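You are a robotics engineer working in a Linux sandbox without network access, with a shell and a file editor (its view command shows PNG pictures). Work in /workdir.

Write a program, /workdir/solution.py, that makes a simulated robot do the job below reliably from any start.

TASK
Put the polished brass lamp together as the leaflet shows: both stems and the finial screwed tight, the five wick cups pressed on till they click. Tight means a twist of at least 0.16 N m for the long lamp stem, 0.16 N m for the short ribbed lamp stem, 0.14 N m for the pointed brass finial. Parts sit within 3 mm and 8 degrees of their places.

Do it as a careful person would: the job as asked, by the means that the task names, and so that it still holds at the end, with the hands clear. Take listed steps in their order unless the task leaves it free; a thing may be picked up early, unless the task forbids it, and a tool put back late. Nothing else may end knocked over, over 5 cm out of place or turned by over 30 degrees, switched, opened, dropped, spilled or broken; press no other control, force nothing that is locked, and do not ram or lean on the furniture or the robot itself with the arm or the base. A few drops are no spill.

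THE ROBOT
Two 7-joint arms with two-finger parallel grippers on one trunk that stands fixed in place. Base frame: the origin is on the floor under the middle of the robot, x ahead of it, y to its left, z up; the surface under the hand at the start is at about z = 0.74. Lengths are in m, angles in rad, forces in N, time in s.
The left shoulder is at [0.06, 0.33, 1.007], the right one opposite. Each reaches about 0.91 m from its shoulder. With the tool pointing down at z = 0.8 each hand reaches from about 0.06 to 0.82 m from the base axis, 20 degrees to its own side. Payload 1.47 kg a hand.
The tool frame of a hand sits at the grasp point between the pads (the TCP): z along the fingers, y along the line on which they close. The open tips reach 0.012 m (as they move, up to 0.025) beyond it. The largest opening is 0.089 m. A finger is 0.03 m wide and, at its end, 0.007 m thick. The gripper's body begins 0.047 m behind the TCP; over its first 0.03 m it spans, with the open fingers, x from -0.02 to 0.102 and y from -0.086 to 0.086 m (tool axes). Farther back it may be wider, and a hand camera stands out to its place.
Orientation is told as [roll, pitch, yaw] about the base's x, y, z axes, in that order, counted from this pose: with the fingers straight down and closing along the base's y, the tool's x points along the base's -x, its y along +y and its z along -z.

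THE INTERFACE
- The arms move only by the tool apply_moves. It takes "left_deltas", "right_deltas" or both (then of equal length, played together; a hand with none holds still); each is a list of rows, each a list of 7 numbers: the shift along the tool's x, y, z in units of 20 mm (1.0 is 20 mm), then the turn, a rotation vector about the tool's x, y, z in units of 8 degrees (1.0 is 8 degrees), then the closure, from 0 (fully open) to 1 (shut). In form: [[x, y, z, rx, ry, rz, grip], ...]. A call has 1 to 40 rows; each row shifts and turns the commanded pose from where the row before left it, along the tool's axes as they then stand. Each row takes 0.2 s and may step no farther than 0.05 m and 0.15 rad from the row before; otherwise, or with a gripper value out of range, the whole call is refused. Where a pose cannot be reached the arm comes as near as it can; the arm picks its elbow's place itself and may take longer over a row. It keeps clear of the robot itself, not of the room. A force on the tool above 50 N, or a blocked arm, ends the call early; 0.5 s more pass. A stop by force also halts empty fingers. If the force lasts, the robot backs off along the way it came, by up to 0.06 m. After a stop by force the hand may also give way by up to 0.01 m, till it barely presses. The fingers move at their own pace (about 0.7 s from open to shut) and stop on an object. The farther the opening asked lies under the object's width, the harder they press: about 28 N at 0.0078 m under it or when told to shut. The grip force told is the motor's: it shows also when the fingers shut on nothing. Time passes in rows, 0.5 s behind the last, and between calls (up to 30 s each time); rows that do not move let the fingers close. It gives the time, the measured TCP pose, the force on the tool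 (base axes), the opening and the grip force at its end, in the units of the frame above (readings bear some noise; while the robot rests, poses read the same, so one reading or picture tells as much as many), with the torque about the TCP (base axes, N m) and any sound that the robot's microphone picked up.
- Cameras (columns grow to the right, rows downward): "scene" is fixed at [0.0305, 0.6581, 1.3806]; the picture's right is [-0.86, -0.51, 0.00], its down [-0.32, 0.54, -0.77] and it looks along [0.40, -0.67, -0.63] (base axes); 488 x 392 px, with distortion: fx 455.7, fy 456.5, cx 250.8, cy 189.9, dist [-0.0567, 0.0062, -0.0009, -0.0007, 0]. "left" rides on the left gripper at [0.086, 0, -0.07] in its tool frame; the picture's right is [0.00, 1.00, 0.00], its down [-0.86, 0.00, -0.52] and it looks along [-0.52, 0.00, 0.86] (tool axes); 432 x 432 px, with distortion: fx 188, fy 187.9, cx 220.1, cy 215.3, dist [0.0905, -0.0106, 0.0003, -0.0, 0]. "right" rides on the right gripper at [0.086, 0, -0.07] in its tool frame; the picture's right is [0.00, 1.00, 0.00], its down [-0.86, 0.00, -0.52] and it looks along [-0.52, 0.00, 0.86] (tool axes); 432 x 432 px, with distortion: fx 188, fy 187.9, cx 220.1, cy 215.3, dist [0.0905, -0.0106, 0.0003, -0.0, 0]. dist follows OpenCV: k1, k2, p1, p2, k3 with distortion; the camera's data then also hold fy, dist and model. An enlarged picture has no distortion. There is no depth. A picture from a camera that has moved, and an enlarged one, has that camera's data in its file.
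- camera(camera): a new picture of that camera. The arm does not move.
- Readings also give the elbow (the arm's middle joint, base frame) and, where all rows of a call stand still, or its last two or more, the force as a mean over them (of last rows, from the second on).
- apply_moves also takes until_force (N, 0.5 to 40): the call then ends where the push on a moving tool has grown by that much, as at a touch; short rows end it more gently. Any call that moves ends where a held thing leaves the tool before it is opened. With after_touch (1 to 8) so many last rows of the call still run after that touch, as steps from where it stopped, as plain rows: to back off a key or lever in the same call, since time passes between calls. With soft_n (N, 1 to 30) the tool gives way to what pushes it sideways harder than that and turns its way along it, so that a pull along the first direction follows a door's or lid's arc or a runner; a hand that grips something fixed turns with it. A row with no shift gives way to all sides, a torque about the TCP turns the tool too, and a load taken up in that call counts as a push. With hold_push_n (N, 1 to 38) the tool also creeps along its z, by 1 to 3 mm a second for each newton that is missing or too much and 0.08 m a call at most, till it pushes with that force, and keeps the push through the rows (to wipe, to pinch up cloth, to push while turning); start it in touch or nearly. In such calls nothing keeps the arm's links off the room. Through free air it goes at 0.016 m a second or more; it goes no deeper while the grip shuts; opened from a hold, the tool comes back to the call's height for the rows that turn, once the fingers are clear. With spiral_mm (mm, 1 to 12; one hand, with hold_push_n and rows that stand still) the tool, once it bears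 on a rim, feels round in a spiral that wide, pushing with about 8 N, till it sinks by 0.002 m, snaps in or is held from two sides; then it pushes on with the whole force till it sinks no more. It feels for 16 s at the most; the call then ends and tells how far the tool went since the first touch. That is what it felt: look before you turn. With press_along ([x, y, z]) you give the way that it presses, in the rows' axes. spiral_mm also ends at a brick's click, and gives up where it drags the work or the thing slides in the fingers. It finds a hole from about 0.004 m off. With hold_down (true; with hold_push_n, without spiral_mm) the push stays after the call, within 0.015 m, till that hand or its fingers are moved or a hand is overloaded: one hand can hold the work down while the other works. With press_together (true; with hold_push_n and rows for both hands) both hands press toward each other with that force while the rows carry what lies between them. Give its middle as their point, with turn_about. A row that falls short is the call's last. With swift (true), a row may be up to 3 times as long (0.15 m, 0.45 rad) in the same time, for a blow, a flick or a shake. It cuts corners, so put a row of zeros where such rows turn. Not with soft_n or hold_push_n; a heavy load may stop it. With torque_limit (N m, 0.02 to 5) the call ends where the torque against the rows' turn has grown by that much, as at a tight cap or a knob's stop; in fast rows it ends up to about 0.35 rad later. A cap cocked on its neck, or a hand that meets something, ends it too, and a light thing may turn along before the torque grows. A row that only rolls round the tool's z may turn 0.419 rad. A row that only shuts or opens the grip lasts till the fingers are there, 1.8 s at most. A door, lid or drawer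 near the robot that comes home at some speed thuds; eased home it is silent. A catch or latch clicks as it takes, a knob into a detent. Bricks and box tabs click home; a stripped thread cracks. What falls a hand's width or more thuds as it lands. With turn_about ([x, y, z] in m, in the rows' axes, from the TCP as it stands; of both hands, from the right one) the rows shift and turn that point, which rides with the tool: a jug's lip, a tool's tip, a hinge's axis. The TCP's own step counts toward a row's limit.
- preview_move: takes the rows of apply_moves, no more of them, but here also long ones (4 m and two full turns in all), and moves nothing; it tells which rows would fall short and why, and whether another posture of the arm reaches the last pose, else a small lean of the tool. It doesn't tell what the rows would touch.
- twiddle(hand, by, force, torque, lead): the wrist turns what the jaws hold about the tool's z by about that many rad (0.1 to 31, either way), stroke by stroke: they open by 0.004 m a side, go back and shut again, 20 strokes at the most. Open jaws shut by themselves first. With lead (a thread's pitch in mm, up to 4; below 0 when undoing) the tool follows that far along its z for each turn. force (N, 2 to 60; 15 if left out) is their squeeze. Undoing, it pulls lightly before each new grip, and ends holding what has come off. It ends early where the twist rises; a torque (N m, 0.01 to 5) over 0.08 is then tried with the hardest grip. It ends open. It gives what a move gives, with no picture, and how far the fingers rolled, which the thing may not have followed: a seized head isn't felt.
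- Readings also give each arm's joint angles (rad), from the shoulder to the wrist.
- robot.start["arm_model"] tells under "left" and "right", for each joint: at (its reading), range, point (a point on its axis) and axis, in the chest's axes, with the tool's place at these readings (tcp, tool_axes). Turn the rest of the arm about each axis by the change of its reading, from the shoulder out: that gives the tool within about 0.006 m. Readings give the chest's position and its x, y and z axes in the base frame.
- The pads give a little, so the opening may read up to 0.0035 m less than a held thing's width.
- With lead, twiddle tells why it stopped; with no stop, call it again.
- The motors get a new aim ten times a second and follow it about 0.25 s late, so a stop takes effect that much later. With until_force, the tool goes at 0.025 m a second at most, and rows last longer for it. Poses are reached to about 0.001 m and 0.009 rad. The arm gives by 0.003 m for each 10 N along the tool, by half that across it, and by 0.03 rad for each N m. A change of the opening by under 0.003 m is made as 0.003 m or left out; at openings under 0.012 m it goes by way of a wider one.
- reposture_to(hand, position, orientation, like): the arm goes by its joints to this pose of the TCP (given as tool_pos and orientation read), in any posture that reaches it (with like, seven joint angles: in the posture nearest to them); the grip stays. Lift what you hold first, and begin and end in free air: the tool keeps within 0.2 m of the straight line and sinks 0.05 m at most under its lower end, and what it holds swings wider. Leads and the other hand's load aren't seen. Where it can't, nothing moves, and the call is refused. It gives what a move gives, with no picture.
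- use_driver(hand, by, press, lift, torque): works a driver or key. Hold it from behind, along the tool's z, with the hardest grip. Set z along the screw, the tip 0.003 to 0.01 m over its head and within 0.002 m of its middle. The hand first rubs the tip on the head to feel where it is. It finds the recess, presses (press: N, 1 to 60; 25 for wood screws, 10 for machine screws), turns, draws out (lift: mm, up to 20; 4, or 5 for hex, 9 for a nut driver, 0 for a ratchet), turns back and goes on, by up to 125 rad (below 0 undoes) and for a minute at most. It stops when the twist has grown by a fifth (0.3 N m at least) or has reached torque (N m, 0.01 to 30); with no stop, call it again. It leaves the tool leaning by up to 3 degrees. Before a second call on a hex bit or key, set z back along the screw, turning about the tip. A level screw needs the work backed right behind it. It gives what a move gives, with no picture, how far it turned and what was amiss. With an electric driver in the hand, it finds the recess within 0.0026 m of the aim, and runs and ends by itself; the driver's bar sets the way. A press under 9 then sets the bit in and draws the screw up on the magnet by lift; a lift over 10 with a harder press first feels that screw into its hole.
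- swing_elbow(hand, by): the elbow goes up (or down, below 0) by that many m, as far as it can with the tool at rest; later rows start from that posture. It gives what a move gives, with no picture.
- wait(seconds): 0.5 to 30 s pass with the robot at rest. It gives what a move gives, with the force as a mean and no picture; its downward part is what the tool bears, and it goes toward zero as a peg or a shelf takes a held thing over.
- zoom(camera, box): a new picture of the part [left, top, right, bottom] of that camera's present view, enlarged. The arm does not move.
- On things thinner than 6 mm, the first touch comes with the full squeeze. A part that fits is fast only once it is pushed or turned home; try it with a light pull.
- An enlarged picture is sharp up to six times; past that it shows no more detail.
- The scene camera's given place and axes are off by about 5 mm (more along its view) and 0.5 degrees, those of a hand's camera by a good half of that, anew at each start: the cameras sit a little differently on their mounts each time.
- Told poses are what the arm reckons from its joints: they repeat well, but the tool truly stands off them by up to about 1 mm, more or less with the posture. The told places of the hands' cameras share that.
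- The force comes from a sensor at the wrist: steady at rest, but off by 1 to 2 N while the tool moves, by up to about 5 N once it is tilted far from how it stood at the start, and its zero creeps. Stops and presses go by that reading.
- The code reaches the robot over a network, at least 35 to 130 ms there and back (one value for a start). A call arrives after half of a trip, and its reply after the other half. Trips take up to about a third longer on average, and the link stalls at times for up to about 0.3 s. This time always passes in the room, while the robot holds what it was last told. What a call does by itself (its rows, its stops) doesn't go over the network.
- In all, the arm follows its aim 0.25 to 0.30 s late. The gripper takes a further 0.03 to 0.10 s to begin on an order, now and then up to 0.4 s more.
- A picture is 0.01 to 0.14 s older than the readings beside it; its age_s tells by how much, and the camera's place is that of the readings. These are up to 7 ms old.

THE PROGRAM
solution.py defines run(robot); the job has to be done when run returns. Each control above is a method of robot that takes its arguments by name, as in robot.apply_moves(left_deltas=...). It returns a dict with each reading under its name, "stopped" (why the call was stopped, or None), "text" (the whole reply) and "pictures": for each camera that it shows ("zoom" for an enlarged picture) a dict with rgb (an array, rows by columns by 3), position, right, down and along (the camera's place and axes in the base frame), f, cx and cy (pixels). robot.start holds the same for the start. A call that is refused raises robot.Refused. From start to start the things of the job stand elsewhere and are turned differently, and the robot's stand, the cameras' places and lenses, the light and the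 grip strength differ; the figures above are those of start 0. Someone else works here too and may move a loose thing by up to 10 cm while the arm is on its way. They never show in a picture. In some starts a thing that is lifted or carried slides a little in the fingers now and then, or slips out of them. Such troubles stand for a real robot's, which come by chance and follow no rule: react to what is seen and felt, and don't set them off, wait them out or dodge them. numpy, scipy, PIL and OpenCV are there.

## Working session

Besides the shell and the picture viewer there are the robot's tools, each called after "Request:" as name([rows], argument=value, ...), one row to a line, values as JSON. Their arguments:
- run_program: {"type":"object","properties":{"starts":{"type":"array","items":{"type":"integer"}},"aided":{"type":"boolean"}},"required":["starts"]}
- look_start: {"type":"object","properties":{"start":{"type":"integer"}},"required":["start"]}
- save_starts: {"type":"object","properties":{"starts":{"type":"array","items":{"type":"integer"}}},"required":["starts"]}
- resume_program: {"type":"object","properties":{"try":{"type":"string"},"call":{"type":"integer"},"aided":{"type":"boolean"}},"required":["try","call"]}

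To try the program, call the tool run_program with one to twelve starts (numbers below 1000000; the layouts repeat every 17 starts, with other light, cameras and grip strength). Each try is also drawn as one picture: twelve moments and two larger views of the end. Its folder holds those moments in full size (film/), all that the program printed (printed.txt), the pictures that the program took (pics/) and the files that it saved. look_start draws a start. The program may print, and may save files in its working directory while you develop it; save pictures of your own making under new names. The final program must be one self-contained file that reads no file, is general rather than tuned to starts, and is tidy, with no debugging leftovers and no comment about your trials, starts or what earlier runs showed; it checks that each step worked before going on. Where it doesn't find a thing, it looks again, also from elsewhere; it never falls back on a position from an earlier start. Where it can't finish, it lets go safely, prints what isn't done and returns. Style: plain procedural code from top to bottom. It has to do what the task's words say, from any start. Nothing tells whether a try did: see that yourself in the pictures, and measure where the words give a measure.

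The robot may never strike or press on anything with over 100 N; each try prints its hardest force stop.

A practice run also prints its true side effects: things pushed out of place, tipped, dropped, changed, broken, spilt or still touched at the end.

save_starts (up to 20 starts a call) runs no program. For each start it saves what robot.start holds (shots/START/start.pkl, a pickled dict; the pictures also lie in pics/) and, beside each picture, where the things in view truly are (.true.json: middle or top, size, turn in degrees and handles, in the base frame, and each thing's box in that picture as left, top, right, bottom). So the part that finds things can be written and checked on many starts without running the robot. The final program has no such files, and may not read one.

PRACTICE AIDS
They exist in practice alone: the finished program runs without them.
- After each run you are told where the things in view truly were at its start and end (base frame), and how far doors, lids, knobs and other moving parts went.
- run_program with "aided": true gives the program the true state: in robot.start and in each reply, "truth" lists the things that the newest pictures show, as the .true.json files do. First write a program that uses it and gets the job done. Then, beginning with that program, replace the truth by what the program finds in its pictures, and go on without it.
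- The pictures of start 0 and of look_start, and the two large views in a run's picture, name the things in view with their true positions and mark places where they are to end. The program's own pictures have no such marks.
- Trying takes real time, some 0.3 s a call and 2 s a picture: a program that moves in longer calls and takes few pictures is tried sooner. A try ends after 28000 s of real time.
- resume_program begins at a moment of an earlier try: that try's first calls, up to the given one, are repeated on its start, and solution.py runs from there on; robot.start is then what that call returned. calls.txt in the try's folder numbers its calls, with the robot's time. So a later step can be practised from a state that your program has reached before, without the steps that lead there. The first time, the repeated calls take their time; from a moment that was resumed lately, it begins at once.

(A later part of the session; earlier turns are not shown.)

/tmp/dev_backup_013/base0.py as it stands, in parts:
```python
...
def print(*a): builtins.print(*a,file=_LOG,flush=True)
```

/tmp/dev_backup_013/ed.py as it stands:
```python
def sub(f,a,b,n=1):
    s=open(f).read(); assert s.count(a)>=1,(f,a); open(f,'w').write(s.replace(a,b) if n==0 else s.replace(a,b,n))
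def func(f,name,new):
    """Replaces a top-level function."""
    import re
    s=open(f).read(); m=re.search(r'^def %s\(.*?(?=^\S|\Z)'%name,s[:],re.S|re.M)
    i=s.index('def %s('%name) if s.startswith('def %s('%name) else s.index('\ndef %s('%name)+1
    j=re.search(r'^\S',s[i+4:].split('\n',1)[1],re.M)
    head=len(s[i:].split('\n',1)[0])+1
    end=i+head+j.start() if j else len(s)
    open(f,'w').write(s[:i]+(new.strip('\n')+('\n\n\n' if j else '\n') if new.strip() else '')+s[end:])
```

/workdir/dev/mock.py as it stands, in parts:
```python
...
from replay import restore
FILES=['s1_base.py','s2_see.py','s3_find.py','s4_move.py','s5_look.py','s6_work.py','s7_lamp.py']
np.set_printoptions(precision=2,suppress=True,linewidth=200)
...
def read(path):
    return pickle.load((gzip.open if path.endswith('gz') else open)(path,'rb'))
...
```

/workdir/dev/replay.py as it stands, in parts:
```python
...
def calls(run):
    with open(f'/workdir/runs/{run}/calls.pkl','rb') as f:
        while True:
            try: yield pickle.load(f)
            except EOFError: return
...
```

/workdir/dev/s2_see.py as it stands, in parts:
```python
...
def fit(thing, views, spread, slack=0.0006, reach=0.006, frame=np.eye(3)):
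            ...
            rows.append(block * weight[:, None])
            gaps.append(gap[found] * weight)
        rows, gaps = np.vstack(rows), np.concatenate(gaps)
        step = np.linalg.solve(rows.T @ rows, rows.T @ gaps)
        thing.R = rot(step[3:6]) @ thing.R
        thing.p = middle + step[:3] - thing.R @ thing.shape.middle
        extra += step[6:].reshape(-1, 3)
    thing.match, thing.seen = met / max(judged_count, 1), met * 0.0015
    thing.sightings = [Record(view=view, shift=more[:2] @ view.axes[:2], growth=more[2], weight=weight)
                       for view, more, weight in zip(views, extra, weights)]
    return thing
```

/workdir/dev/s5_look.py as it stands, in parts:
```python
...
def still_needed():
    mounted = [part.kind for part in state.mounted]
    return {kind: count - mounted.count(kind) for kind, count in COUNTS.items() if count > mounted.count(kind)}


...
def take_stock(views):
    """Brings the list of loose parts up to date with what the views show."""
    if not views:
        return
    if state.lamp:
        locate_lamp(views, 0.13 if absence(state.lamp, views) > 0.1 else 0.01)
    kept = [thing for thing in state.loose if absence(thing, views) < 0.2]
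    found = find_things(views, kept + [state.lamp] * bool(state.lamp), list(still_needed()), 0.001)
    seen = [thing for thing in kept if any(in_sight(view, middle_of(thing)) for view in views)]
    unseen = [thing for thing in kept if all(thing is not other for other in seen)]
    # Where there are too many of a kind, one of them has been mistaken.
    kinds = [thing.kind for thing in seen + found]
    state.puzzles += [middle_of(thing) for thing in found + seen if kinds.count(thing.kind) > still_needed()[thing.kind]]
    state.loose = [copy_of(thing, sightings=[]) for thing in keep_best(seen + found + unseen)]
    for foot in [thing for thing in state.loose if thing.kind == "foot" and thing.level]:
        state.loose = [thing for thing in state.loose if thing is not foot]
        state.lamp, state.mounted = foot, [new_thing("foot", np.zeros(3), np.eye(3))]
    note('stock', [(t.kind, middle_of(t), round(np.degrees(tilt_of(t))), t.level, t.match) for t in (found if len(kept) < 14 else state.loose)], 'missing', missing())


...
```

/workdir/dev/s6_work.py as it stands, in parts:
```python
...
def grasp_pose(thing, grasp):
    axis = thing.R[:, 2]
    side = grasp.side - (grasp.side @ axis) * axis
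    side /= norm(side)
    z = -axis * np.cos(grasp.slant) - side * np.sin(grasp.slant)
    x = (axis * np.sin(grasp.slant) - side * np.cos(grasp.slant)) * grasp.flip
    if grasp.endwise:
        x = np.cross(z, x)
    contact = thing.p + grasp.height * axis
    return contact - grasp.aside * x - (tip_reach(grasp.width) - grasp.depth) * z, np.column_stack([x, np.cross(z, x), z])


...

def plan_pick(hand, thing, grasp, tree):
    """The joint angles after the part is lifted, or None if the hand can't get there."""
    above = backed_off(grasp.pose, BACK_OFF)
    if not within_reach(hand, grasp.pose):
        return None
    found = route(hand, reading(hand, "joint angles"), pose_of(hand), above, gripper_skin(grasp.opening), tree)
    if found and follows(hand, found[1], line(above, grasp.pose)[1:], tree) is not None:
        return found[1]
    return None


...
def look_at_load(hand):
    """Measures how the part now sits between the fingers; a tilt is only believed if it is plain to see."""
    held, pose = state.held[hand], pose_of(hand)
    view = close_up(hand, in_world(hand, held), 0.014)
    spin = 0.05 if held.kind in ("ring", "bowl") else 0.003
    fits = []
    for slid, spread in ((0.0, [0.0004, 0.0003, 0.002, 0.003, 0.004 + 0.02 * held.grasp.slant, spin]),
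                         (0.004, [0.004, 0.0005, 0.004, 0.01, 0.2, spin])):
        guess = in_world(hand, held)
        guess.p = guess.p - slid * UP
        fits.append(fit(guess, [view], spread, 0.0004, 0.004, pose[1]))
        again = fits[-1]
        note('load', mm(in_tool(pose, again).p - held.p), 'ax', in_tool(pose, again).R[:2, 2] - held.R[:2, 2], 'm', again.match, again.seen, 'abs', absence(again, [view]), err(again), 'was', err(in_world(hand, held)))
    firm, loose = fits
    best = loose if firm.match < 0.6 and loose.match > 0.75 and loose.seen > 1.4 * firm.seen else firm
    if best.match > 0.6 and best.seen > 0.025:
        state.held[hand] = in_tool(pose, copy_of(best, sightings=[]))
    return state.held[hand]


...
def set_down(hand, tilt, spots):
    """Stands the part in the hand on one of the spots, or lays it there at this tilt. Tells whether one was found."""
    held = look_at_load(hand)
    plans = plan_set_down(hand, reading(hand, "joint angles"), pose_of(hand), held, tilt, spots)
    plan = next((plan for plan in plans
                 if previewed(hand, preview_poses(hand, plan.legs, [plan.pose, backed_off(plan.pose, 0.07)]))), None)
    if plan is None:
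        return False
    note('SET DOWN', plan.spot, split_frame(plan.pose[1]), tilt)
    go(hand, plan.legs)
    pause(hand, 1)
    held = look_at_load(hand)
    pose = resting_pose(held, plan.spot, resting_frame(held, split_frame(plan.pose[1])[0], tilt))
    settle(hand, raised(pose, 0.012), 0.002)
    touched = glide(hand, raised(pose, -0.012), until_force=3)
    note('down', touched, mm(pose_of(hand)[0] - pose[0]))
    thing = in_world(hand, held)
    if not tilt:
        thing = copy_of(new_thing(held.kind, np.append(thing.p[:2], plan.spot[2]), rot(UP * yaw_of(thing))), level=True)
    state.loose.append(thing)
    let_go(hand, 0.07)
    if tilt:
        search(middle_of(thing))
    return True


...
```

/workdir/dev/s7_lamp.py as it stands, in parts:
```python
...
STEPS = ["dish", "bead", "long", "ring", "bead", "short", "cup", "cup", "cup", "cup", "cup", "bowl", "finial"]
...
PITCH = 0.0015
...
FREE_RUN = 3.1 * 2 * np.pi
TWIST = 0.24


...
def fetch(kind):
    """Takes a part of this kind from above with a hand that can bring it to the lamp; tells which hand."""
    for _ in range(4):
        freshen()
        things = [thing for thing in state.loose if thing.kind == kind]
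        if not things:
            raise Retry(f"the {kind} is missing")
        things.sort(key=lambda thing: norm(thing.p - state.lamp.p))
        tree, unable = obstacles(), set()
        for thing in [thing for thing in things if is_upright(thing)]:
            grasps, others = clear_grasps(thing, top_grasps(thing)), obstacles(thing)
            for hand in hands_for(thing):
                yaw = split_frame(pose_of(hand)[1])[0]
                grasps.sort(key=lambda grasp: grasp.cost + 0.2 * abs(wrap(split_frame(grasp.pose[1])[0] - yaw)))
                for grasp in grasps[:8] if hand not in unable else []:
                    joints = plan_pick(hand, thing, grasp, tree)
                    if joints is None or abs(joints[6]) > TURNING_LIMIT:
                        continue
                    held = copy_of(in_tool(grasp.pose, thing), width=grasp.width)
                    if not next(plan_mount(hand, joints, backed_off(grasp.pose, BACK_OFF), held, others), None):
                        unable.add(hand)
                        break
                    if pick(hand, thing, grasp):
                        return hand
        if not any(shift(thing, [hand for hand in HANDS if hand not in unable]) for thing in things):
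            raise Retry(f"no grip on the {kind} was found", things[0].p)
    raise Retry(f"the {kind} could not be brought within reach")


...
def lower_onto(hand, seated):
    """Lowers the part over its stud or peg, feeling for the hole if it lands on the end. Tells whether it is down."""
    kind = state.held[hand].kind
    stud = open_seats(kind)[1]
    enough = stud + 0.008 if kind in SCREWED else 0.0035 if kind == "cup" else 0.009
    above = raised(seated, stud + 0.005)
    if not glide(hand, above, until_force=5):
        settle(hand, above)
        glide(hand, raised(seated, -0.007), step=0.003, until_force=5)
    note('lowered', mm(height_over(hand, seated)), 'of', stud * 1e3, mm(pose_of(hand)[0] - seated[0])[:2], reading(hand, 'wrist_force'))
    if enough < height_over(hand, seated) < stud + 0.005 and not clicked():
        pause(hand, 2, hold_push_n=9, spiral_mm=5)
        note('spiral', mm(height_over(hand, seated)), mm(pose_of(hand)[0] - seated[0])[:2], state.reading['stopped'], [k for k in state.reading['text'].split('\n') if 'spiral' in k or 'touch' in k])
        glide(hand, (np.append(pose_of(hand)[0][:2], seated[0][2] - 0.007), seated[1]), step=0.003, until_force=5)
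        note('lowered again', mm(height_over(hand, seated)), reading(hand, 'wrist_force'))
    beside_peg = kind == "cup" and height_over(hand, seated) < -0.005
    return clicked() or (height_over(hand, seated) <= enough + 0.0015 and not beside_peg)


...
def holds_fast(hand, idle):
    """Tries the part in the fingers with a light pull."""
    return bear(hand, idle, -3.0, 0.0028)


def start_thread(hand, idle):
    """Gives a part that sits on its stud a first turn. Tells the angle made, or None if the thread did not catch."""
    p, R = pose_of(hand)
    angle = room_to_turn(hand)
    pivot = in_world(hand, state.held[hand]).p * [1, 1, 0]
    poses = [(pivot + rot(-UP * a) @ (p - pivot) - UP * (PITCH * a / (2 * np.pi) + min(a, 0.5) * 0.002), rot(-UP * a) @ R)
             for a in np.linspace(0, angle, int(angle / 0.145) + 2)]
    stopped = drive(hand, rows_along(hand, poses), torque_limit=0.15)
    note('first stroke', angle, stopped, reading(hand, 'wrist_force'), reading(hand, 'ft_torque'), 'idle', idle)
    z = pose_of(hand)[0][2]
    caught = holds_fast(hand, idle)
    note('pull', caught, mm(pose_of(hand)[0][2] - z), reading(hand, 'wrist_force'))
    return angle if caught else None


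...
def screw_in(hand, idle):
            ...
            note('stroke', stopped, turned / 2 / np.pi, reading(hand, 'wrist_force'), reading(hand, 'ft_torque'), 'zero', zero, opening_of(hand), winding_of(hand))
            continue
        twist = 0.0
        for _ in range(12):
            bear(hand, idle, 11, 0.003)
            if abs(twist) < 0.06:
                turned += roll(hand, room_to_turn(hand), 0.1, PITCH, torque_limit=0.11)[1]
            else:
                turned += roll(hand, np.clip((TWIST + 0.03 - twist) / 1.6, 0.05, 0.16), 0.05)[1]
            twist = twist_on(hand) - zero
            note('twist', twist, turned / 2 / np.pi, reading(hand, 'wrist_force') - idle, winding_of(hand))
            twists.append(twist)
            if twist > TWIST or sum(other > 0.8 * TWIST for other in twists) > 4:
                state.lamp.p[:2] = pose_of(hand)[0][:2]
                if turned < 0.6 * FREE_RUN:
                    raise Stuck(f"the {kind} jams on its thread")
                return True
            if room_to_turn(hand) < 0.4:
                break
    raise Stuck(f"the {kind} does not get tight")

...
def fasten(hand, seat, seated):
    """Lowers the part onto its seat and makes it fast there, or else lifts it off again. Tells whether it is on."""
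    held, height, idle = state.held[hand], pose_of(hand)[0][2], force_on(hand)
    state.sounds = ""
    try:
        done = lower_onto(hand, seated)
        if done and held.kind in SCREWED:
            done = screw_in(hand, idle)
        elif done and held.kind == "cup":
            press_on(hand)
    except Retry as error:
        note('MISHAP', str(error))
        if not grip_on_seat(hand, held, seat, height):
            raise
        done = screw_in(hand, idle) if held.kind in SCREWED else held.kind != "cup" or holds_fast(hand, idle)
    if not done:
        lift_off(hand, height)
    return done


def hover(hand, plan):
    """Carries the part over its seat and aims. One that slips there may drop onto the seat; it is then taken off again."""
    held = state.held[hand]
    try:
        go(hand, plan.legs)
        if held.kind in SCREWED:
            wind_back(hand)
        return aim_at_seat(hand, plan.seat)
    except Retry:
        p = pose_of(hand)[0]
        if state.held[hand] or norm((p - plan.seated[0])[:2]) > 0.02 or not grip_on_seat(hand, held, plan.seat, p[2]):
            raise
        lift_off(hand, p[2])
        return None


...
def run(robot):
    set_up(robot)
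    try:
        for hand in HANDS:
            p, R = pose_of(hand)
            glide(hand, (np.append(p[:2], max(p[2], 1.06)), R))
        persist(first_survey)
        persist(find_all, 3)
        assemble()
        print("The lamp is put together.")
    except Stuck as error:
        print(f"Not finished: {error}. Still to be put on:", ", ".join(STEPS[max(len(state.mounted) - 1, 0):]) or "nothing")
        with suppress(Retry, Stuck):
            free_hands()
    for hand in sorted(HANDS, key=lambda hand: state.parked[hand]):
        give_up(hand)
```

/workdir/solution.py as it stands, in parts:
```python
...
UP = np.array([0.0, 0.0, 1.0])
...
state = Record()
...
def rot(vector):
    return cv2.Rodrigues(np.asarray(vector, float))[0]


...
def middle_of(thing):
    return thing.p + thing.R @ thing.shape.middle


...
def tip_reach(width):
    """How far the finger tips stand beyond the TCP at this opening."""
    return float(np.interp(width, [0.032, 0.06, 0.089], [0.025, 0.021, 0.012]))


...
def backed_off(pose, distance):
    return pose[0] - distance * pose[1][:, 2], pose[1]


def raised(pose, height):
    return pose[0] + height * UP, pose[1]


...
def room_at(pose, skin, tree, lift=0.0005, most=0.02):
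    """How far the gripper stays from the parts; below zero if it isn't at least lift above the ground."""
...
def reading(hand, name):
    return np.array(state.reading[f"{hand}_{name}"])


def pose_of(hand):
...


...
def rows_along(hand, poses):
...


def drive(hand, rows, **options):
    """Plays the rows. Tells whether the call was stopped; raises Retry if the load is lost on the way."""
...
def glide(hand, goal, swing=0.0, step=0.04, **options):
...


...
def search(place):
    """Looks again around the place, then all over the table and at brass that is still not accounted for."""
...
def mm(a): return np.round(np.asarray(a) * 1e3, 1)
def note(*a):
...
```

```bash
cd /workdir/dev; W=170 ./lg 021_start110 0 700 'load|calib|absence|twist|stroke|close' | cut -c1-170 | head -90
```

```text
1210/0 hand right {left:None, right:None} ((cup, [0.539 -0.226 0.752]), (cup, [0.393 -0.15 0.778]), (cup, [0.235 -0.065 0.752]), (cup, [0.648 0.067 0.739]), (bowl, [0.514
1213/5 lamp [0.7 1.6] yaw -0.007 m 0.845 0.558 abs 0.023 ERR[0.4 0.9 0.5] t0/0
1218/8 on seat cup 2.2 0.034 0.034
1223/12 load [-0 -0.1 0.3] ax [0 0] m 0.571 0.006 abs 0 ERR[1.5 0.8 -0] t0/0 was ERR[1.5 0.7 0.2] t0/0
1223/12 load [-2.4 -0.2 3.1] ax [0.031 0.002] m 0.857 0.009 abs 0 ERR[-0 -0.6 -2.9] t2/0 was ERR[1.5 0.7 0.2] t0/0
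1223/13 lamp [-0.6 -0.4] yaw 0.083 m 0.909 0.239 abs 0.014 ERR[-0.1 0.7 -0] t0/0
1227/16 lowered 6.8 of 8 [0.8 0.4] [0 -0.9 1.1]
1234/17 spiral 1.1 [4 -1.2] stopped in row 2 (right hand): it sank and bears again, or is held from two sides; the commanded pose is now the measured one (the right tool 
1235/18 lowered again 1.1 [0.1 -0.8 1.1]
1240/22 rim [0.6 0.9 0] False
1245/28 SOUND (snap)
1247/28 press [0.8 2 -2] [0.2 -0.2 15.7] snap 0.026
1249/30 PUT cup True
1253/35 lamp [1.5 0.4] yaw -0.051 m 0.869 0.708 abs 0.037 ERR[0.3 0.8 0.6] t0/0
1259/38 PICK right cup [0.235 -0.065 0.765] t 0.001
1268/44 close [0.2 -0.6 -0] ax 0 m 0.917 0.116 abs 0 ERR[-0.8 0.5 -0.3] t0/0
1277/51 gripped 35.6  [0.4 0.4 -0.2] [0.1 -0.6 -0.1]
1277/52 absence 0.001 ERR[0.2 0.1 -0.3] t0/0
1287/60 load [-0 0.1 0.5] ax [-0 0] m 0.625 0.008 abs 0 ERR[-0.4 -0.1 -0.5] t0/0 was ERR[-0.3 0 -0.1] t0/0
1287/60 load [0.4 0.1 6.5] ax [-0.191 0.002] m 0.636 0.01 abs 0 ERR[-2.2 0.9 -6.8] t11/0 was ERR[-0.3 0 -0.1] t0/0
1287/61 lamp [-0.1 -1.1] yaw 0 m 0.852 0.276 abs 0.013 ERR[0.1 -0.1 0.6] t0/0
1294/66 lowered 1.1 of 8 [0.3 -0.2] [0.3 -0.8 0.6]
1299/70 rim [0.6 0 0.6] False
1306/77 SOUND (snap)
1307/77 press [1.3 -0.5 -1.8] [-1.9 -0.6 20.9] snap 0.028
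1309/79 PUT cup True
1312/84 lamp [0.6 -0.4] yaw 0.005 m 0.821 0.711 abs 0.019 ERR[0.6 -0.4 0.9] t0/0
1318/88 reposture right 0 [-0.579 -0.543 0.01 2.25 0.009 1.44 -0.572]
1318/88 PICK left cup [0.648 0.067 0.752] t 0
1328/95 close [-1.3 -0.2 0] ax 0 m 0.986 0.11 abs 0 ERR[-0.4 0.2 -0.5] t0/0
1336/99 gripped 35.6  [0 0 -0.2] [-0.7 -0.1 0.2]
1336/100 absence 0 ERR[-0.4 -0.8 -0.5] t0/0
1347/108 load [-0.1 -0 -1.7] ax [0 -0] m 0.647 0.016 abs 0.001 ERR[-0.3 0.2 1.4] t0/0 was ERR[-0.3 0.1 -0.4] t0/0
1347/108 load [-1.8 -0.1 -1.1] ax [0.056 -0.001] m 0.857 0.018 abs 0 ERR[0 1.1 0.7] t3/0 was ERR[-0.3 0.1 -0.4] t0/0
1347/109 lamp [-1.2 0.6] yaw -0.007 m 0.812 0.279 abs 0.049 ERR[-0.4 0.4 0.6] t0/0
1352/112 lowered 0.6 of 8 [0.4 -1] [-0.4 -0.2 1]
1357/116 rim [0.3 -0.2 0.8] False
1364/124 SOUND (snap)
1366/124 press [0.4 -1 -1.5] [-3 2 23.1] snap 0.025
1368/126 PUT cup True
1372/131 lamp [-0.1 -0.6] yaw 0.015 m 0.825 0.7 abs 0.039 ERR[-0.3 -0.2 1] t0/0
1372/131 PICK right cup [0.539 -0.226 0.765] t 0.001
1384/140 close [0.4 -0.7 0] ax 0 m 0.973 0.11 abs 0 ERR[-0.2 0 -0.4] t0/0
1392/145 gripped 35.6  [0.4 0.3 -0.2] [0 -0.3 -0.1]
1392/146 absence 0 ERR[-0.2 -0.2 -0.4] t0/0
1403/154 load [0 0.2 1.8] ax [0 -0] m 0.778 0.01 abs 0.004 ERR[0.6 -1.1 -0.1] t0/0 was ERR[0.5 -1.2 1.7] t0/0
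1403/154 load [-1.6 0.4 2.8] ax [0.044 -0] m 0.714 0.008 abs 0.002 ERR[1.1 -2.1 -1.1] t3/0 was ERR[0.5 -1.2 1.7] t0/0
1403/155 lamp [-0.6 1.5] yaw 0.013 m 0.825 0.268 abs 0.001 ERR[-0.9 1 0.2] t0/0
1410/160 lowered 2.8 of 8 [0.2 0.1] [0.8 -0.9 1]
1415/164 rim [-0.4 0.8 -1.7] False
1422/172 SOUND (snap)
1423/172 press [0.1 2 -4.3] [-2.1 -2.4 23.6] snap 0.028
1425/174 PUT cup True
1429/179 lamp [0.3 0.5] yaw 0.021 m 0.853 0.531 abs 0.022 ERR[-0.6 1.4 1] t0/0
1435/182 PICK right cup [0.393 -0.15 0.765] t 3.11 s 2.54 1 d 0.004 0.004
1443/188 close [0.8 -0.4 -0.2] ax 0.009 m 0.916 0.114 abs 0.001 ERR[-0.1 -0.7 -0.3] t178/180
1452/195 gripped 22  [-0.5 0.3 0.2] [0.4 -0.1 -0.4]
1452/196 absence 0.068 ERR[-0.1 -0.9 -0.3] t178/180
1455/199 load [-0.5 0 1.8] ax [0.038 -0] m 0.833 0.068 abs 0.046 ERR[-0.8 -0.4 -1.5] t178/180 was ERR[0.1 -0.4 -0.4] t179/180
1455/199 load [-2.4 0.1 7] ax [0.146 -0.002] m 0.74 0.056 abs 0.001 ERR[-3.5 -0.4 -4.5] t170/180 was ERR[0.1 -0.4 -0.4] t179/180
1455/200 SET DOWN [0.408 -0.172 0.751] (2.36, [-0.003 0.891 0]) 1.6
1461/204 load [-0.3 -0.1 -1.4] ax [0.002 -0] m 0.846 0.066 abs 0.001 ERR[0.1 -0.6 0.7] t92/93 was ERR[1 -1.6 0.1] t92/93
1461/204 load [-1.9 -0.1 0.4] ax [-0.014 -0.002] m 0.98 0.072 abs 0 ERR[0.4 -0.9 -1.8] t93/93 was ERR[1 -1.6 0.1] t92/93
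1465/208 down True [0.1 0.1 0.2]
1480/231 lamp [0.4 -1.6] yaw 0.006 m 0.932 0.351 abs 0.014 ERR[-0.4 0 -0] t0/0
1480/231 stock ((cup, [0.401 -0.169 0.765], 66, False, 0.865)) missing ()
1480/231 PICK right cup [0.401 -0.169 0.765] t 1.15 s 0.893 1 d 0.012 0
1492/237 close [0.7 -0.1 -0.1] ax 0.027 m 0.791 0.102 abs 0 ERR[-0.2 0.6 -2.5] t66/67
1499/241 gripped 36  [0 0.1 -0.6] [-0.1 -0.5 -0.3]
1499/242 absence 0 ERR[-1.2 -0.5 -2.5] t66/67
1503/245 RETRY the cup slipped out of the fingers
1512/264 lamp [0.2 0.1] yaw 0 m 0.924 0.417 abs 0.036 ERR[-0.1 0.2 0] t0/0
1512/264 stock ((cup, [0.391 -0.175 0.767], 66, False, 0.789)) missing ()
1512/264 PICK left cup [0.391 -0.175 0.767] t 1.15 s 0.714 1 d 0.012 0
1530/273 close [-0.9 0.8 -0.1] ax 0.059 m 1 0.12 abs 0 ERR[-1.4 0.9 -0.4] t66/67
1540/280 gripped 36.4  [0 -0.5 -0] [-0.7 0 0.4]
1540/281 absence 0 ERR[-1.3 0.4 -0.4] t66/67
1543/284 load [-0.1 0.3 -0.3] ax [-0.004 0] m 1 0.054 abs 0.001 ERR[-1.5 0.1 0.4] t66/67 was ERR[-1.5 -0.2 0.1] t66/67
1543/284 load [-0.4 0.6 0.9] ax [-0.029 0.002] m 1 0.051 abs 0 ERR[-0.7 0.6 -0.1] t64/67 was ERR[-1.5 -0.2 0.1] t66/67
1543/285 SET DOWN [0.312 -0.124 0.751] (-3.14, [-0.002 0.71 0]) 0
1551/289 load [-0.1 -0.2 -1.4] ax [-0.003 -0] m 1 0.048 abs 0 ERR[-0.1 -0.9 1.5] t0/2 was ERR[0.9 -1.2 0.5] t0/2
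1551/289 load [-1.9 -0.4 -0.9] ax [0.021 -0.001] m 1 0.05 abs 0 ERR[-0.8 -0.8 -0.1] t2/2 was ERR[0.9 -1.2 0.5] t0/2
1555/293 down True [-0.7 -0.2 1.8]
1558/296 PICK right cup [0.311 -0.124 0.764] t 0
1567/300 reposture left 0 [-0.583 -0.545 0.019 2.25 0.005 1.44 -0.571]
1573/306 close [-0.9 1 -0] ax 0 m 0.868 0.099 abs 0 ERR[-1.4 0.8 -0.5] t0/0
1583/313 gripped 35.6  [-0.6 -0.3 0.2] [-0.2 -0.4 -0.3]
1583/314 absence 0.008 ERR[-1.4 -0.8 -0.5] t0/1
1596/323 load [0.1 0.1 0.3] ax [0 -0] m 0.9 0.014 abs 0 ERR[1.4 -0.5 -0.9] t0/1 was ERR[1.5 -0.6 -0.5] t0/1
1596/323 load [1 0.2 -0.1] ax [-0.015 0] m 1 0.014 abs 0 ERR[0.7 -0.6 -0.4] t1/1 was ERR[1.5 -0.6 -0.5] t0/1
```

```bash
cd /workdir/dev; cat > c20.py <<'E'
import sys,glob,numpy as np
from replay import calls
for run in sys.argv[1:]:
    last=None; out=[]
    for i,(n,k,q) in enumerate(calls(run)):
        T={t['name']:t for t in q.get('truth') or []}
        b=T.get('five-lipped oil bowl'); r=T.get('five-armed lamp ring')
        if b and r and b['centre'][2]>1.0 and np.hypot(*(np.array(b['centre'])-r['centre'])[:2])<0.02:
            key=[k for k in b if 'turn' in k or 'yaw' in k][0]
            d=(round((b[key]-r[key]+36)%72-36,1),round(b['centre'][2],3))
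            if d!=last: out.append((i,*d)); last=d
    print(run,out[:3],'...',out[-6:])
E
python3 c20.py 021_start110 019_start102 019_start107 019_start112 019_start114 019_start116 019_start117 019_start118
```

```text
021_start110 [(373, -4.0, 1.079), (377, 0.0, 1.043), (378, 0.0, 1.008)] ... [(467, 0.0, 1.008), (479, -1.0, 1.008), (490, 0.0, 1.008), (496, -1.0, 1.008), (500, -3.0, 1.008), (502, -5.0, 1.008)]
019_start102 [(961, 0.0, 1.077), (962, 0.0, 1.078), (965, 0.0, 1.042)] ... [(961, 0.0, 1.077), (962, 0.0, 1.078), (965, 0.0, 1.042), (966, 0.0, 1.008), (1082, -1.0, 1.008)]
019_start107 [(1064, 2.0, 1.078), (1065, 2.0, 1.077), (1068, 0.0, 1.043)] ... [(1166, -1.0, 1.008), (1174, 0.0, 1.008), (1177, -1.0, 1.008), (1178, 0.0, 1.008), (1188, -1.0, 1.008), (1198, -2.0, 1.008)]
019_start112 [(899, 0.0, 1.078), (903, 0.0, 1.042), (905, 0.0, 1.041)] ... [(899, 0.0, 1.078), (903, 0.0, 1.042), (905, 0.0, 1.041), (906, 0.0, 1.042), (907, 1.0, 1.008), (975, 0.0, 1.008)]
019_start114 [(1012, 0.0, 1.076), (1013, 0.0, 1.077), (1016, 0.0, 1.042)] ... [(1016, 0.0, 1.042), (1017, 0.0, 1.029), (1018, 0.0, 1.009), (1019, 0.0, 1.008), (1144, 1.0, 1.008), (1146, -1.0, 1.008)]
019_start116 [(955, 0.0, 1.077), (959, 0.0, 1.041), (960, 0.0, 1.008)] ... [(959, 0.0, 1.041), (960, 0.0, 1.008), (1082, 1.0, 1.008), (1089, 0.0, 1.008), (1090, -1.0, 1.008), (1091, 0.0, 1.008)]
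019_start117 [(912, 0.0, 1.077), (913, 1.0, 1.076), (916, 1.0, 1.043)] ... [(916, 1.0, 1.043), (917, 1.0, 1.008), (988, 0.0, 1.008), (1024, 1.0, 1.008), (1029, 0.0, 1.008), (1042, -1.0, 1.008)]
019_start118 [(920, -1.0, 1.078), (924, 0.0, 1.043), (925, 0.0, 1.008)] ... [(920, -1.0, 1.078), (924, 0.0, 1.043), (925, 0.0, 1.008)]
```

```bash
cd /workdir/dev; W=170 ./lg 021_start110 380 700 'calib|absence|close' | cut -c1-150; cat > c21.py <<'E'
import sys,numpy as np
from replay import calls
last=None
for i,(n,k,q) in enumerate(calls(sys.argv[1])):
    T={t['name']:t for t in q.get('truth') or []}
    if i>=int(sys.argv[2]) and T:
        d=[[v for k,v in T[x].items() if 'turn' in k][0] if x in T else None for x in ('brass lamp foot','five-armed lamp ring','short ribbed lamp stem','five-lipped oil bowl','pointed brass finial')]
        if d!=last: print(i,d,end='; '); last=d
E
python3 c21.py 021_start110 470
```

```text
1680/383 lamp [0 -0.2] yaw 0.001 m 0.807 0.477 abs 0.001 ERR[-0.7 -0.1 -0.4] t0/0
1680/383 PICK left finial [0.6 0.14 0.767] t 0
1693/391 close [-0.2 -0.4 -0] ax 0.001 m 0.845 0.09 abs 0 ERR[-0 0.5 -0.6] t0/0
1703/397 gripped 26.7  [0.4 0.3 0.9] [-0.9 -0.5 0.3]
1703/398 absence 0 ERR[-0 0.2 -0.6] t0/0
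1713/407 load [0 -0 0.1] ax [-0 0.001] m 0.667 0.018 abs 0 ERR[0.3 0 -0.8] t1/1 was ERR[0.3 0 -0.8] t0/1
1713/407 load [-2.3 -0.2 5.3] ax [-0.073 0.009] m 0.636 0.021 abs 0 ERR[1.5 -4.1 -6.2] t5/1 was ERR[0.3 0 -0.8] t0/1
1713/408 lamp [0.9 2.2] yaw -0.002 m 0.911 0.477 abs 0 ERR[-0.1 1.8 0.1] t0/0
1719/413 lowered 8.2 of 8 [0.3 -2] [-0.7 -2.5 -0.3]
1727/414 first stroke 4.89 False [-1.3 -3.2 -0.6] [-0.16 -0.18 0.01] idle [-0.5 -0.2 -1.2]
1730/417 pull True 0.1 [0.7 -3.3 -5.7]
1742/425 stroke False 1.52 [-1 0.2 2.7] [-0.23 -0.21 0.01] zero -0.02 0.027 -2.34
1752/431 stroke False 2.27 [-1.8 0.6 2.4] [-0.25 -0.2 -0.04] zero -0.02 0.027 -2.34
1764/439 stroke False 3.02 [-0.8 0.7 0.6] [0.2 -0.06 -0.02] zero -0.02 0.027 -2.35
1787/452 twist 0.02 3.76 [0.4 0.6 8.2] -2.34
1813/467 twist 0.01 4.51 [-0.8 0.1 8.1] -2.35
1835/482 twist -0.09 4.82 [-0.4 0.4 0.2] 0.361
1844/491 twist 0.17 4.84 [-0.3 0.4 11.5] 0.216
1846/493 twist 0.21 4.85 [0 0.6 11.5] 0.152
1848/495 twist 0.19 4.86 [-0.3 0.5 11.6] 0.106
1850/497 twist 0.22 4.87 [-0.1 0.4 11.4] 0.054
1852/499 twist 0.22 4.88 [-0.1 0.7 11.2] 0.005
1854/501 twist 0.24 4.88 [-0.1 0.7 11.7] -0.042
1856/503 twist 0.28 4.89 [-0.3 0.7 11.7] -0.093
1856/503 PUT finial True
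1861/508 lamp [0.4 1.1] yaw -0.025 m 0.907 0.5 abs 0 ERR[-0.3 0.9 0.2] t0/0
1884/540 lamp [-0.3 0.4] yaw -0.002 m 0.9 1.35 abs 0.001 ERR[-0.5 1.2 1.2] t0/0
1884/540 inspect 3 ((foot, 0), (dish, 0), (bead, 0), (long, 0), (ring, 0.004), (bead, 0.001), (short, 0), (cup, 0.001), (cup, 0.001), (cup, 0.006), (c
1884/540 finished
1884/540 END real 1427 s cpu 23 s (226992)Traceback (most recent call last):
  File "/workdir/dev/c21.py", line 7, in <module>
    d=[[v for k,v in T[x].items() if 'turn' in k][0] if x in T else None for x in ('brass lamp foot','five-armed lamp ring','short ribbed lamp stem','five-lipped oil bowl','pointed brass finial')]
       ~~~~~~~~~~~~~~~~~~~~~~~~~~~~~~~~~~~~~~~~~~^^^
IndexError: list index out of range
```

```bash
cd /workdir/dev; sed -i "s/if 'turn' in k\]/if 'turn' in k or 'yaw' in k]/" c21.py; python3 c21.py 021_start110 470; echo; for r in 019_start102 019_start107 019_start112 019_start114 019_start116 019_start117 019_start118; do echo $r; grep "twist\|PUT [lsf]" ../runs/$r/dev.txt | awk '{if($2=="twist") printf "%s@%s ", $3, $4; else printf "| %s\n", $3}'; done
```

```text
470 [81.0, 94.0, -36.0, -50.0, 15.0]; 479 [81.0, 95.0, -36.0, -50.0, 15.0]; 481 [81.0, 95.0, -36.0, -50.0, -98.0]; 490 [81.0, 94.0, -36.0, -50.0, -107.0]; 492 [81.0, 94.0, -36.0, -50.0, -110.0]; 494 [81.0, 94.0, -36.0, -50.0, -113.0]; 496 [81.0, 94.0, -37.0, -51.0, -116.0]; 498 [81.0, 94.0, -37.0, -51.0, -118.0]; 500 [81.0, 94.0, -39.0, -53.0, -121.0]; 502 [81.0, 93.0, -42.0, -56.0, -124.0]; 
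019_start102
0.02@3.75 0.01@3.81 -0.12@3.95 0.2@3.98 0.21@3.98 0.24@3.99 0.26@4 | long
0.04@3.86 -0.03@3.95 -0.18@3.95 0.24@3.98 0.28@3.98 | short
0.01@3.77 0.03@4.51 -0.02@4.82 -0.11@4.83 0.22@4.86 0.23@4.86 0.23@4.87 0.28@4.88 | finial
019_start107
0.03@3.67 0.03@3.75 -0.07@3.95 0.2@3.98 0.23@3.98 0.25@3.99 | long
0.03@3.85 -0.12@3.95 -0.07@3.95 0.22@3.98 0.23@3.98 0.25@3.99 | short
0.02@3.71 0.03@3.79 -0.01@4.51 0.02@4.58 -0.12@4.83 0.21@4.85 0.22@4.86 0.22@4.87 0.22@4.87 0.29@4.88 | finial
019_start112
0.02@3.72 0.01@3.79 -0.11@3.96 0.22@3.99 0.26@4 | long
0.03@3.86 -0.1@3.95 -0.13@3.95 0.22@3.98 0.25@3.98 | short
0.02@3.71 0.01@3.79 0.02@4.51 0.04@4.58 -0.1@4.82 0.22@4.84 0.24@4.85 | finial
019_start114
0.03@3.87 -0.15@3.96 -0.15@3.97 0.25@3.99 | long
0.02@3.67 0.01@3.75 -0.03@3.96 -0.17@3.96 0.25@3.99 | short
0.03@3.71 0.01@3.78 0.03@4.51 0.02@4.58 -0.04@4.82 -0.16@4.83 0.22@4.86 0.21@4.86 0.22@4.87 0.25@4.88 | finial
019_start116
0.02@3.85 -0.14@3.97 -0.14@3.97 0.23@3.99 0.26@4 | long
0.02@3.86 -0.11@3.95 -0.09@3.95 0.19@3.98 0.2@3.98 0.22@3.99 0.18@4 0.26@4.01 | short
0.03@3.87 0.04@3.96 0.04@4.68 0.04@4.76 -0.12@4.83 0.16@4.85 0.2@4.86 0.21@4.87 0.22@4.88 0.26@4.88 | finial
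019_start117
0.02@3.89 -0.14@3.96 0.24@3.98 0.28@3.99 | long
0.01@3.85 -0.13@3.94 -0.18@3.95 0.25@3.98 | short
0.03@3.87 0.03@3.98 0.02@4.66 0.03@4.76 -0.13@4.82 0.16@4.84 0.2@4.85 0.21@4.86 0.23@4.87 0.22@4.88 0.21@4.88 | finial
019_start118
0.03@3.67 0.03@3.75 -0.09@3.96 0.2@3.98 0.24@3.99 0.24@4 0.28@4 | long
0.04@3.85 0@3.94 -0.1@3.94 0.18@3.97 0.19@3.98 0.25@3.98 | short
0.03@3.74 0.02@3.81 0.04@4.54 0.03@4.61 -0.02@4.82 -0.12@4.82 0.21@4.85 0.22@4.86 0.23@4.86 0.24@4.87 0.24@4.88 | finial
```

```bash
cd /workdir/dev; cat > e3.py <<'E'
from ed import *
sub('s7_lamp.py','''TWIST = 0.24
''','''# The twists aimed at, half as much again as asked. The finial's is the least, so that the stem under it stays put.
TWISTS = {"long": 0.245, "short": 0.245, "finial": 0.22}
''')
sub('s7_lamp.py','''    kind = state.held[hand].kind
    turned = start_thread(hand, idle)
''','''    kind = state.held[hand].kind
    aim, turned = TWISTS[kind], start_thread(hand, idle)
''')
sub('s7_lamp.py','(TWIST + 0.03 - twist)','(aim + 0.03 - twist)')
sub('s7_lamp.py','if twist > TWIST or sum(other > 0.8 * TWIST for other in twists) > 4:','if twist > aim or sum(other > 0.82 * aim for other in twists) > 4:')
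sub('s7_lamp.py','''    stopped = drive(hand, rows_along(hand, poses), torque_limit=0.15)
    note('first stroke', angle, stopped, reading(hand, 'wrist_force'), reading(hand, 'ft_torque'), 'idle', idle)
    z = pose_of(hand)[0][2]
    caught = holds_fast(hand, idle)
    note('pull', caught, mm(pose_of(hand)[0][2] - z), reading(hand, 'wrist_force'))
    return angle if caught else None
''','''    drive(hand, rows_along(hand, poses), torque_limit=0.15)
    note('first stroke', angle, state.reading['stopped'], reading(hand, 'wrist_force'), reading(hand, 'ft_torque'), 'idle', idle)
    return angle if holds_fast(hand, idle) else None
''')
sub('s7_lamp.py','''    except Retry as error:
        note('MISHAP', str(error))
''','''    except Retry:
        note('MISHAP', __import__('sys').exc_info()[1])
''')
sub('s7_lamp.py','''    except Stuck as error:
        print(f"Not finished''','''    except (Stuck, robot.Refused) as error:
        print(f"Not finished''')
sub('s6_work.py','''    touched = glide(hand, raised(pose, -0.012), until_force=3)
    note('down', touched, mm''','''    glide(hand, raised(pose, -0.012), until_force=3)
    note('down', bool(state.reading['stopped']), mm''')
sub('s6_work.py','''        again = fits[-1]
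        note('load', mm''','''        for again in fits[-1:]: note('load', mm''')
E
python3 e3.py
cat > final.py <<'E'
"""Builds the clean solution.py from the sources."""
import re
from mock import FILES
parts=[]
for f in FILES:
    lines=[l for l in open(f).read().split('\n') if not re.search(r'\bnote\(',l)]
    parts.append('\n'.join(lines).strip('\n'))
open('../solution.py','w').write('\n\n\n'.join(parts)+'\n')
E
python3 final.py; cd ..; python3 -m py_compile solution.py; wc -l solution.py; python3 -m pyflakes solution.py 2>&1 | head; awk 'length>120 {print FILENAME": "FNR": "length}' solution.py | wc -l; awk 'length>120 {print FNR": "$0}' solution.py
python3 - <<'E'
import ast
src=open('/workdir/solution.py').read(); tree=ast.parse(src)
loads={n.id for n in ast.walk(tree) if isinstance(n,ast.Name) and isinstance(n.ctx,ast.Load)}
for n in tree.body:
    names=[n.name] if isinstance(n,(ast.FunctionDef,ast.ClassDef)) else [x.id for t in getattr(n,'targets',[]) for x in ast.walk(t) if isinstance(x,ast.Name)]
    for x in names:
        if x not in loads: print('unused global',x)
for f in [n for n in ast.walk(tree) if isinstance(n,ast.FunctionDef)]:
    L={n.id for n in ast.walk(f) if isinstance(n,ast.Name) and isinstance(n.ctx,ast.Load)}
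    S={n.id for n in ast.walk(f) if isinstance(n,ast.Name) and isinstance(n.ctx,ast.Store)}|{a.arg for a in f.args.args}
    if S-L-{'_'}: print(f.name,'unused',S-L-{'_'})
attrs={n.attr for n in ast.walk(tree) if isinstance(n,ast.Attribute) and isinstance(n.ctx,ast.Load)}
print('attrs never read',{n.attr for n in ast.walk(tree) if isinstance(n,ast.Attribute) and isinstance(n.ctx,ast.Store)}-attrs, {k.arg for n in ast.walk(tree) if isinstance(n,ast.Call) and getattr(n.func,'id','')=='Record' for k in n.keywords}-attrs)
import builtins
defined={n.id for n in ast.walk(tree) if isinstance(n,ast.Name) and isinstance(n.ctx,ast.Store)}|{n.name for n in ast.walk(tree) if isinstance(n,(ast.FunctionDef,ast.ClassDef,ast.ExceptHandler))}|{n.arg for n in ast.walk(tree) if isinstance(n,ast.arg)}|{(a.asname or a.name) for n in ast.walk(tree) if isinstance(n,(ast.Import,ast.ImportFrom)) for a in n.names}|set(dir(builtins))
print('undefined',loads-defined)
E
```

```text
2046 solution.py
python3.13: No module named pyflakes
6
1193:     state.puzzles += [middle_of(thing) for thing in found + seen if kinds.count(thing.kind) > still_needed()[thing.kind]]
1258:     return contact - grasp.aside * x - (tip_reach(grasp.width) - grasp.depth) * z, np.column_stack([x, np.cross(z, x), z])
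1489:                  and all(room_at(backed_off(pose, back), opened, tree, 0.0005, 0.01) >= 0.01 for back in (0, 0.035, 0.07))
1759:     poses = [(pivot + rot(-UP * a) @ (p - pivot) - UP * (PITCH * a / (2 * np.pi) + min(a, 0.5) * 0.002), rot(-UP * a) @ R)
1877:     """Carries the part over its seat and aims. One that slips there may drop onto the seat; it is then taken off again."""
2042:         print(f"Not finished: {error}. Still to be put on:", ", ".join(STEPS[max(len(state.mounted) - 1, 0):]) or "nothing")
plan_pick unused {'thing'}
attrs never read set() {None, 'growth'}
undefined set()
```

```bash
cd /workdir/dev; cat > e4.py <<'E'
from ed import *
sub('s5_look.py','''    kinds = [thing.kind for thing in seen + found]
    state.puzzles += [middle_of(thing) for thing in found + seen if kinds.count(thing.kind) > still_needed()[thing.kind]]
''','''    kinds, needed = [thing.kind for thing in seen + found], still_needed()
    state.puzzles += [middle_of(thing) for thing in found + seen if kinds.count(thing.kind) > needed[thing.kind]]
''')
sub('s6_work.py','''    contact = thing.p + grasp.height * axis
    return contact - grasp.aside * x - (tip_reach(grasp.width) - grasp.depth) * z, np.column_stack([x, np.cross(z, x), z])
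''','''    contact = thing.p + grasp.height * axis - grasp.aside * x
    return contact - (tip_reach(grasp.width) - grasp.depth) * z, np.column_stack([x, np.cross(z, x), z])
''')
sub('s6_work.py','''                 and all(room_at(backed_off(pose, back), opened, tree, 0.0005, 0.01) >= 0.01 for back in (0, 0.035, 0.07))
''','''                 and all(room_at(backed_off(pose, back), opened, tree, most=0.01) >= 0.01 for back in (0, 0.035, 0.07))
''')
sub('s7_lamp.py','''    poses = [(pivot + rot(-UP * a) @ (p - pivot) - UP * (PITCH * a / (2 * np.pi) + min(a, 0.5) * 0.002), rot(-UP * a) @ R)
             for a in np.linspace(0, angle, int(angle / 0.145) + 2)]
''','''    poses = []
    for part in np.linspace(0, angle, int(angle / 0.145) + 2):
        turn, sink = rot(-UP * part), PITCH * part / (2 * np.pi) + min(part, 0.5) * 0.002
        poses.append((pivot + turn @ (p - pivot) - sink * UP, turn @ R))
''')
sub('s7_lamp.py','''"""Carries the part over its seat and aims. One that slips there may drop onto the seat; it is then taken off again."""''','''"""Carries the part over its seat and aims. One that slips there and drops onto the seat is taken off again."""''')
sub('s7_lamp.py','''        print(f"Not finished: {error}. Still to be put on:", ", ".join(STEPS[max(len(state.mounted) - 1, 0):]) or "nothing")
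''','''        undone = STEPS[max(len(state.mounted) - 1, 0):]
        print(f"Not finished: {error}. Still to be put on:", ", ".join(undone) or "nothing")
''')
sub('s6_work.py','def plan_pick(hand, thing, grasp, tree):','def plan_pick(hand, grasp, tree):')
sub('s6_work.py','plan_pick(hand, thing, grasp, tree)','plan_pick(hand, grasp, tree)')
sub('s7_lamp.py','plan_pick(hand, thing, grasp, tree)','plan_pick(hand, grasp, tree)')
sub('s2_see.py','shift=more[:2] @ view.axes[:2], growth=more[2], weight=weight)','shift=more[:2] @ view.axes[:2], weight=weight)')
E
python3 e4.py; python3 final.py; awk 'length>120' ../solution.py; grep -n "#" ../solution.py | grep -v "# -----" | cut -c1-140; (time python3 mock.py snaps/L5/s.gz snaps/L9/s.gz snaps/L14/s.gz) 2>&1 | tail -12 | cut -c1-200
```

```text
23:# Outlines as (height, radius).
43:# The tilt at which a part rests when it lies on its side.
414:# Where along its axis a part is thickest.
417:# A part that rolls off the near edge of the table is caught by the robot's base and sinks into the gap between them.
419:# A camera is trusted up to this many times its height away.
461:    # What is neither table, board nor brass counts as a steep bank that rises away from the robot.
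632:# Within these joint angles the arm stays free to move on.
804:    # The hand either changes its lean on the way across, or crosses with its fingers straight down.
1032:# Places of the left hand from which to survey the table: x, y, z, yaw, lean. The right hand mirrors them.
1191:    # Where there are too many of a kind, one of them has been mistaken.
1227:# For a grip from above: the height of the finger tips over the part's base, and its width there.
1575:# The height of the highest seat of each kind above the base of the foot.
1581:# The angle through which a part is sure to run freely on its thread.
1583:# The twists aimed at, half as much again as asked. The finial's is the least, so that the stem under it stays put.
1832:        # The first way up is partly spent on the give of the arm.
1897:    # After a miss, the aim is moved to either side along the way in which the fingers don't centre the part.
L5 cpu 24 robot 570: l:long(t1.6 s1.07 f1 d12 r0.0) >[0.65 0.09] r:finial(t1.6 s1.13 f1 d8 r-0.0) ~l >[ 0.46 -0.17] r:short(t1.6 s2.22 f1 d5 r-0.0) >[ 0.54 -0.23]LYING r:short(t1.6 s1.00 f1 d10 r-0.0)
L9 cpu 27 robot 523: r:short(t1.6 s1.19 f1 d10 r0.0) >[ 0.34 -0.17] ~r l:long(t1.6 s1.16 f1 d12 r0.0) >[0.58 0.12] ~l r:finial(t1.6 s0.97 f1 d8 r0.0) >[ 0.48 -0.17] l:dish l:bead l:long ~l l:ring(t0.0
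L14 cpu 21 robot 535: ~l l:long(t1.6 s0.99 f1 d12 r0.0) >[0.31 0.14] r:cup >[ 0.53 -0.12] r:short(t1.6 s1.18 f1 d4 r0.0) >[ 0.31 -0.03] r:finial(t1.5 s1.14 f1 d8 r0.0) >[ 0.36 -0.36] l:dish r:bead l:l

real	0m43.751s
user	1m13.144s
sys	0m0.328s
```

```bash
cd /workdir; cp solution.py dev/final_v1.py; grep -c "note(\|_Spy\|pickle" solution.py; df -h /workdir | tail -1
```

```text
0
/dev/vda        252G  8.0G   74G  10% /
```

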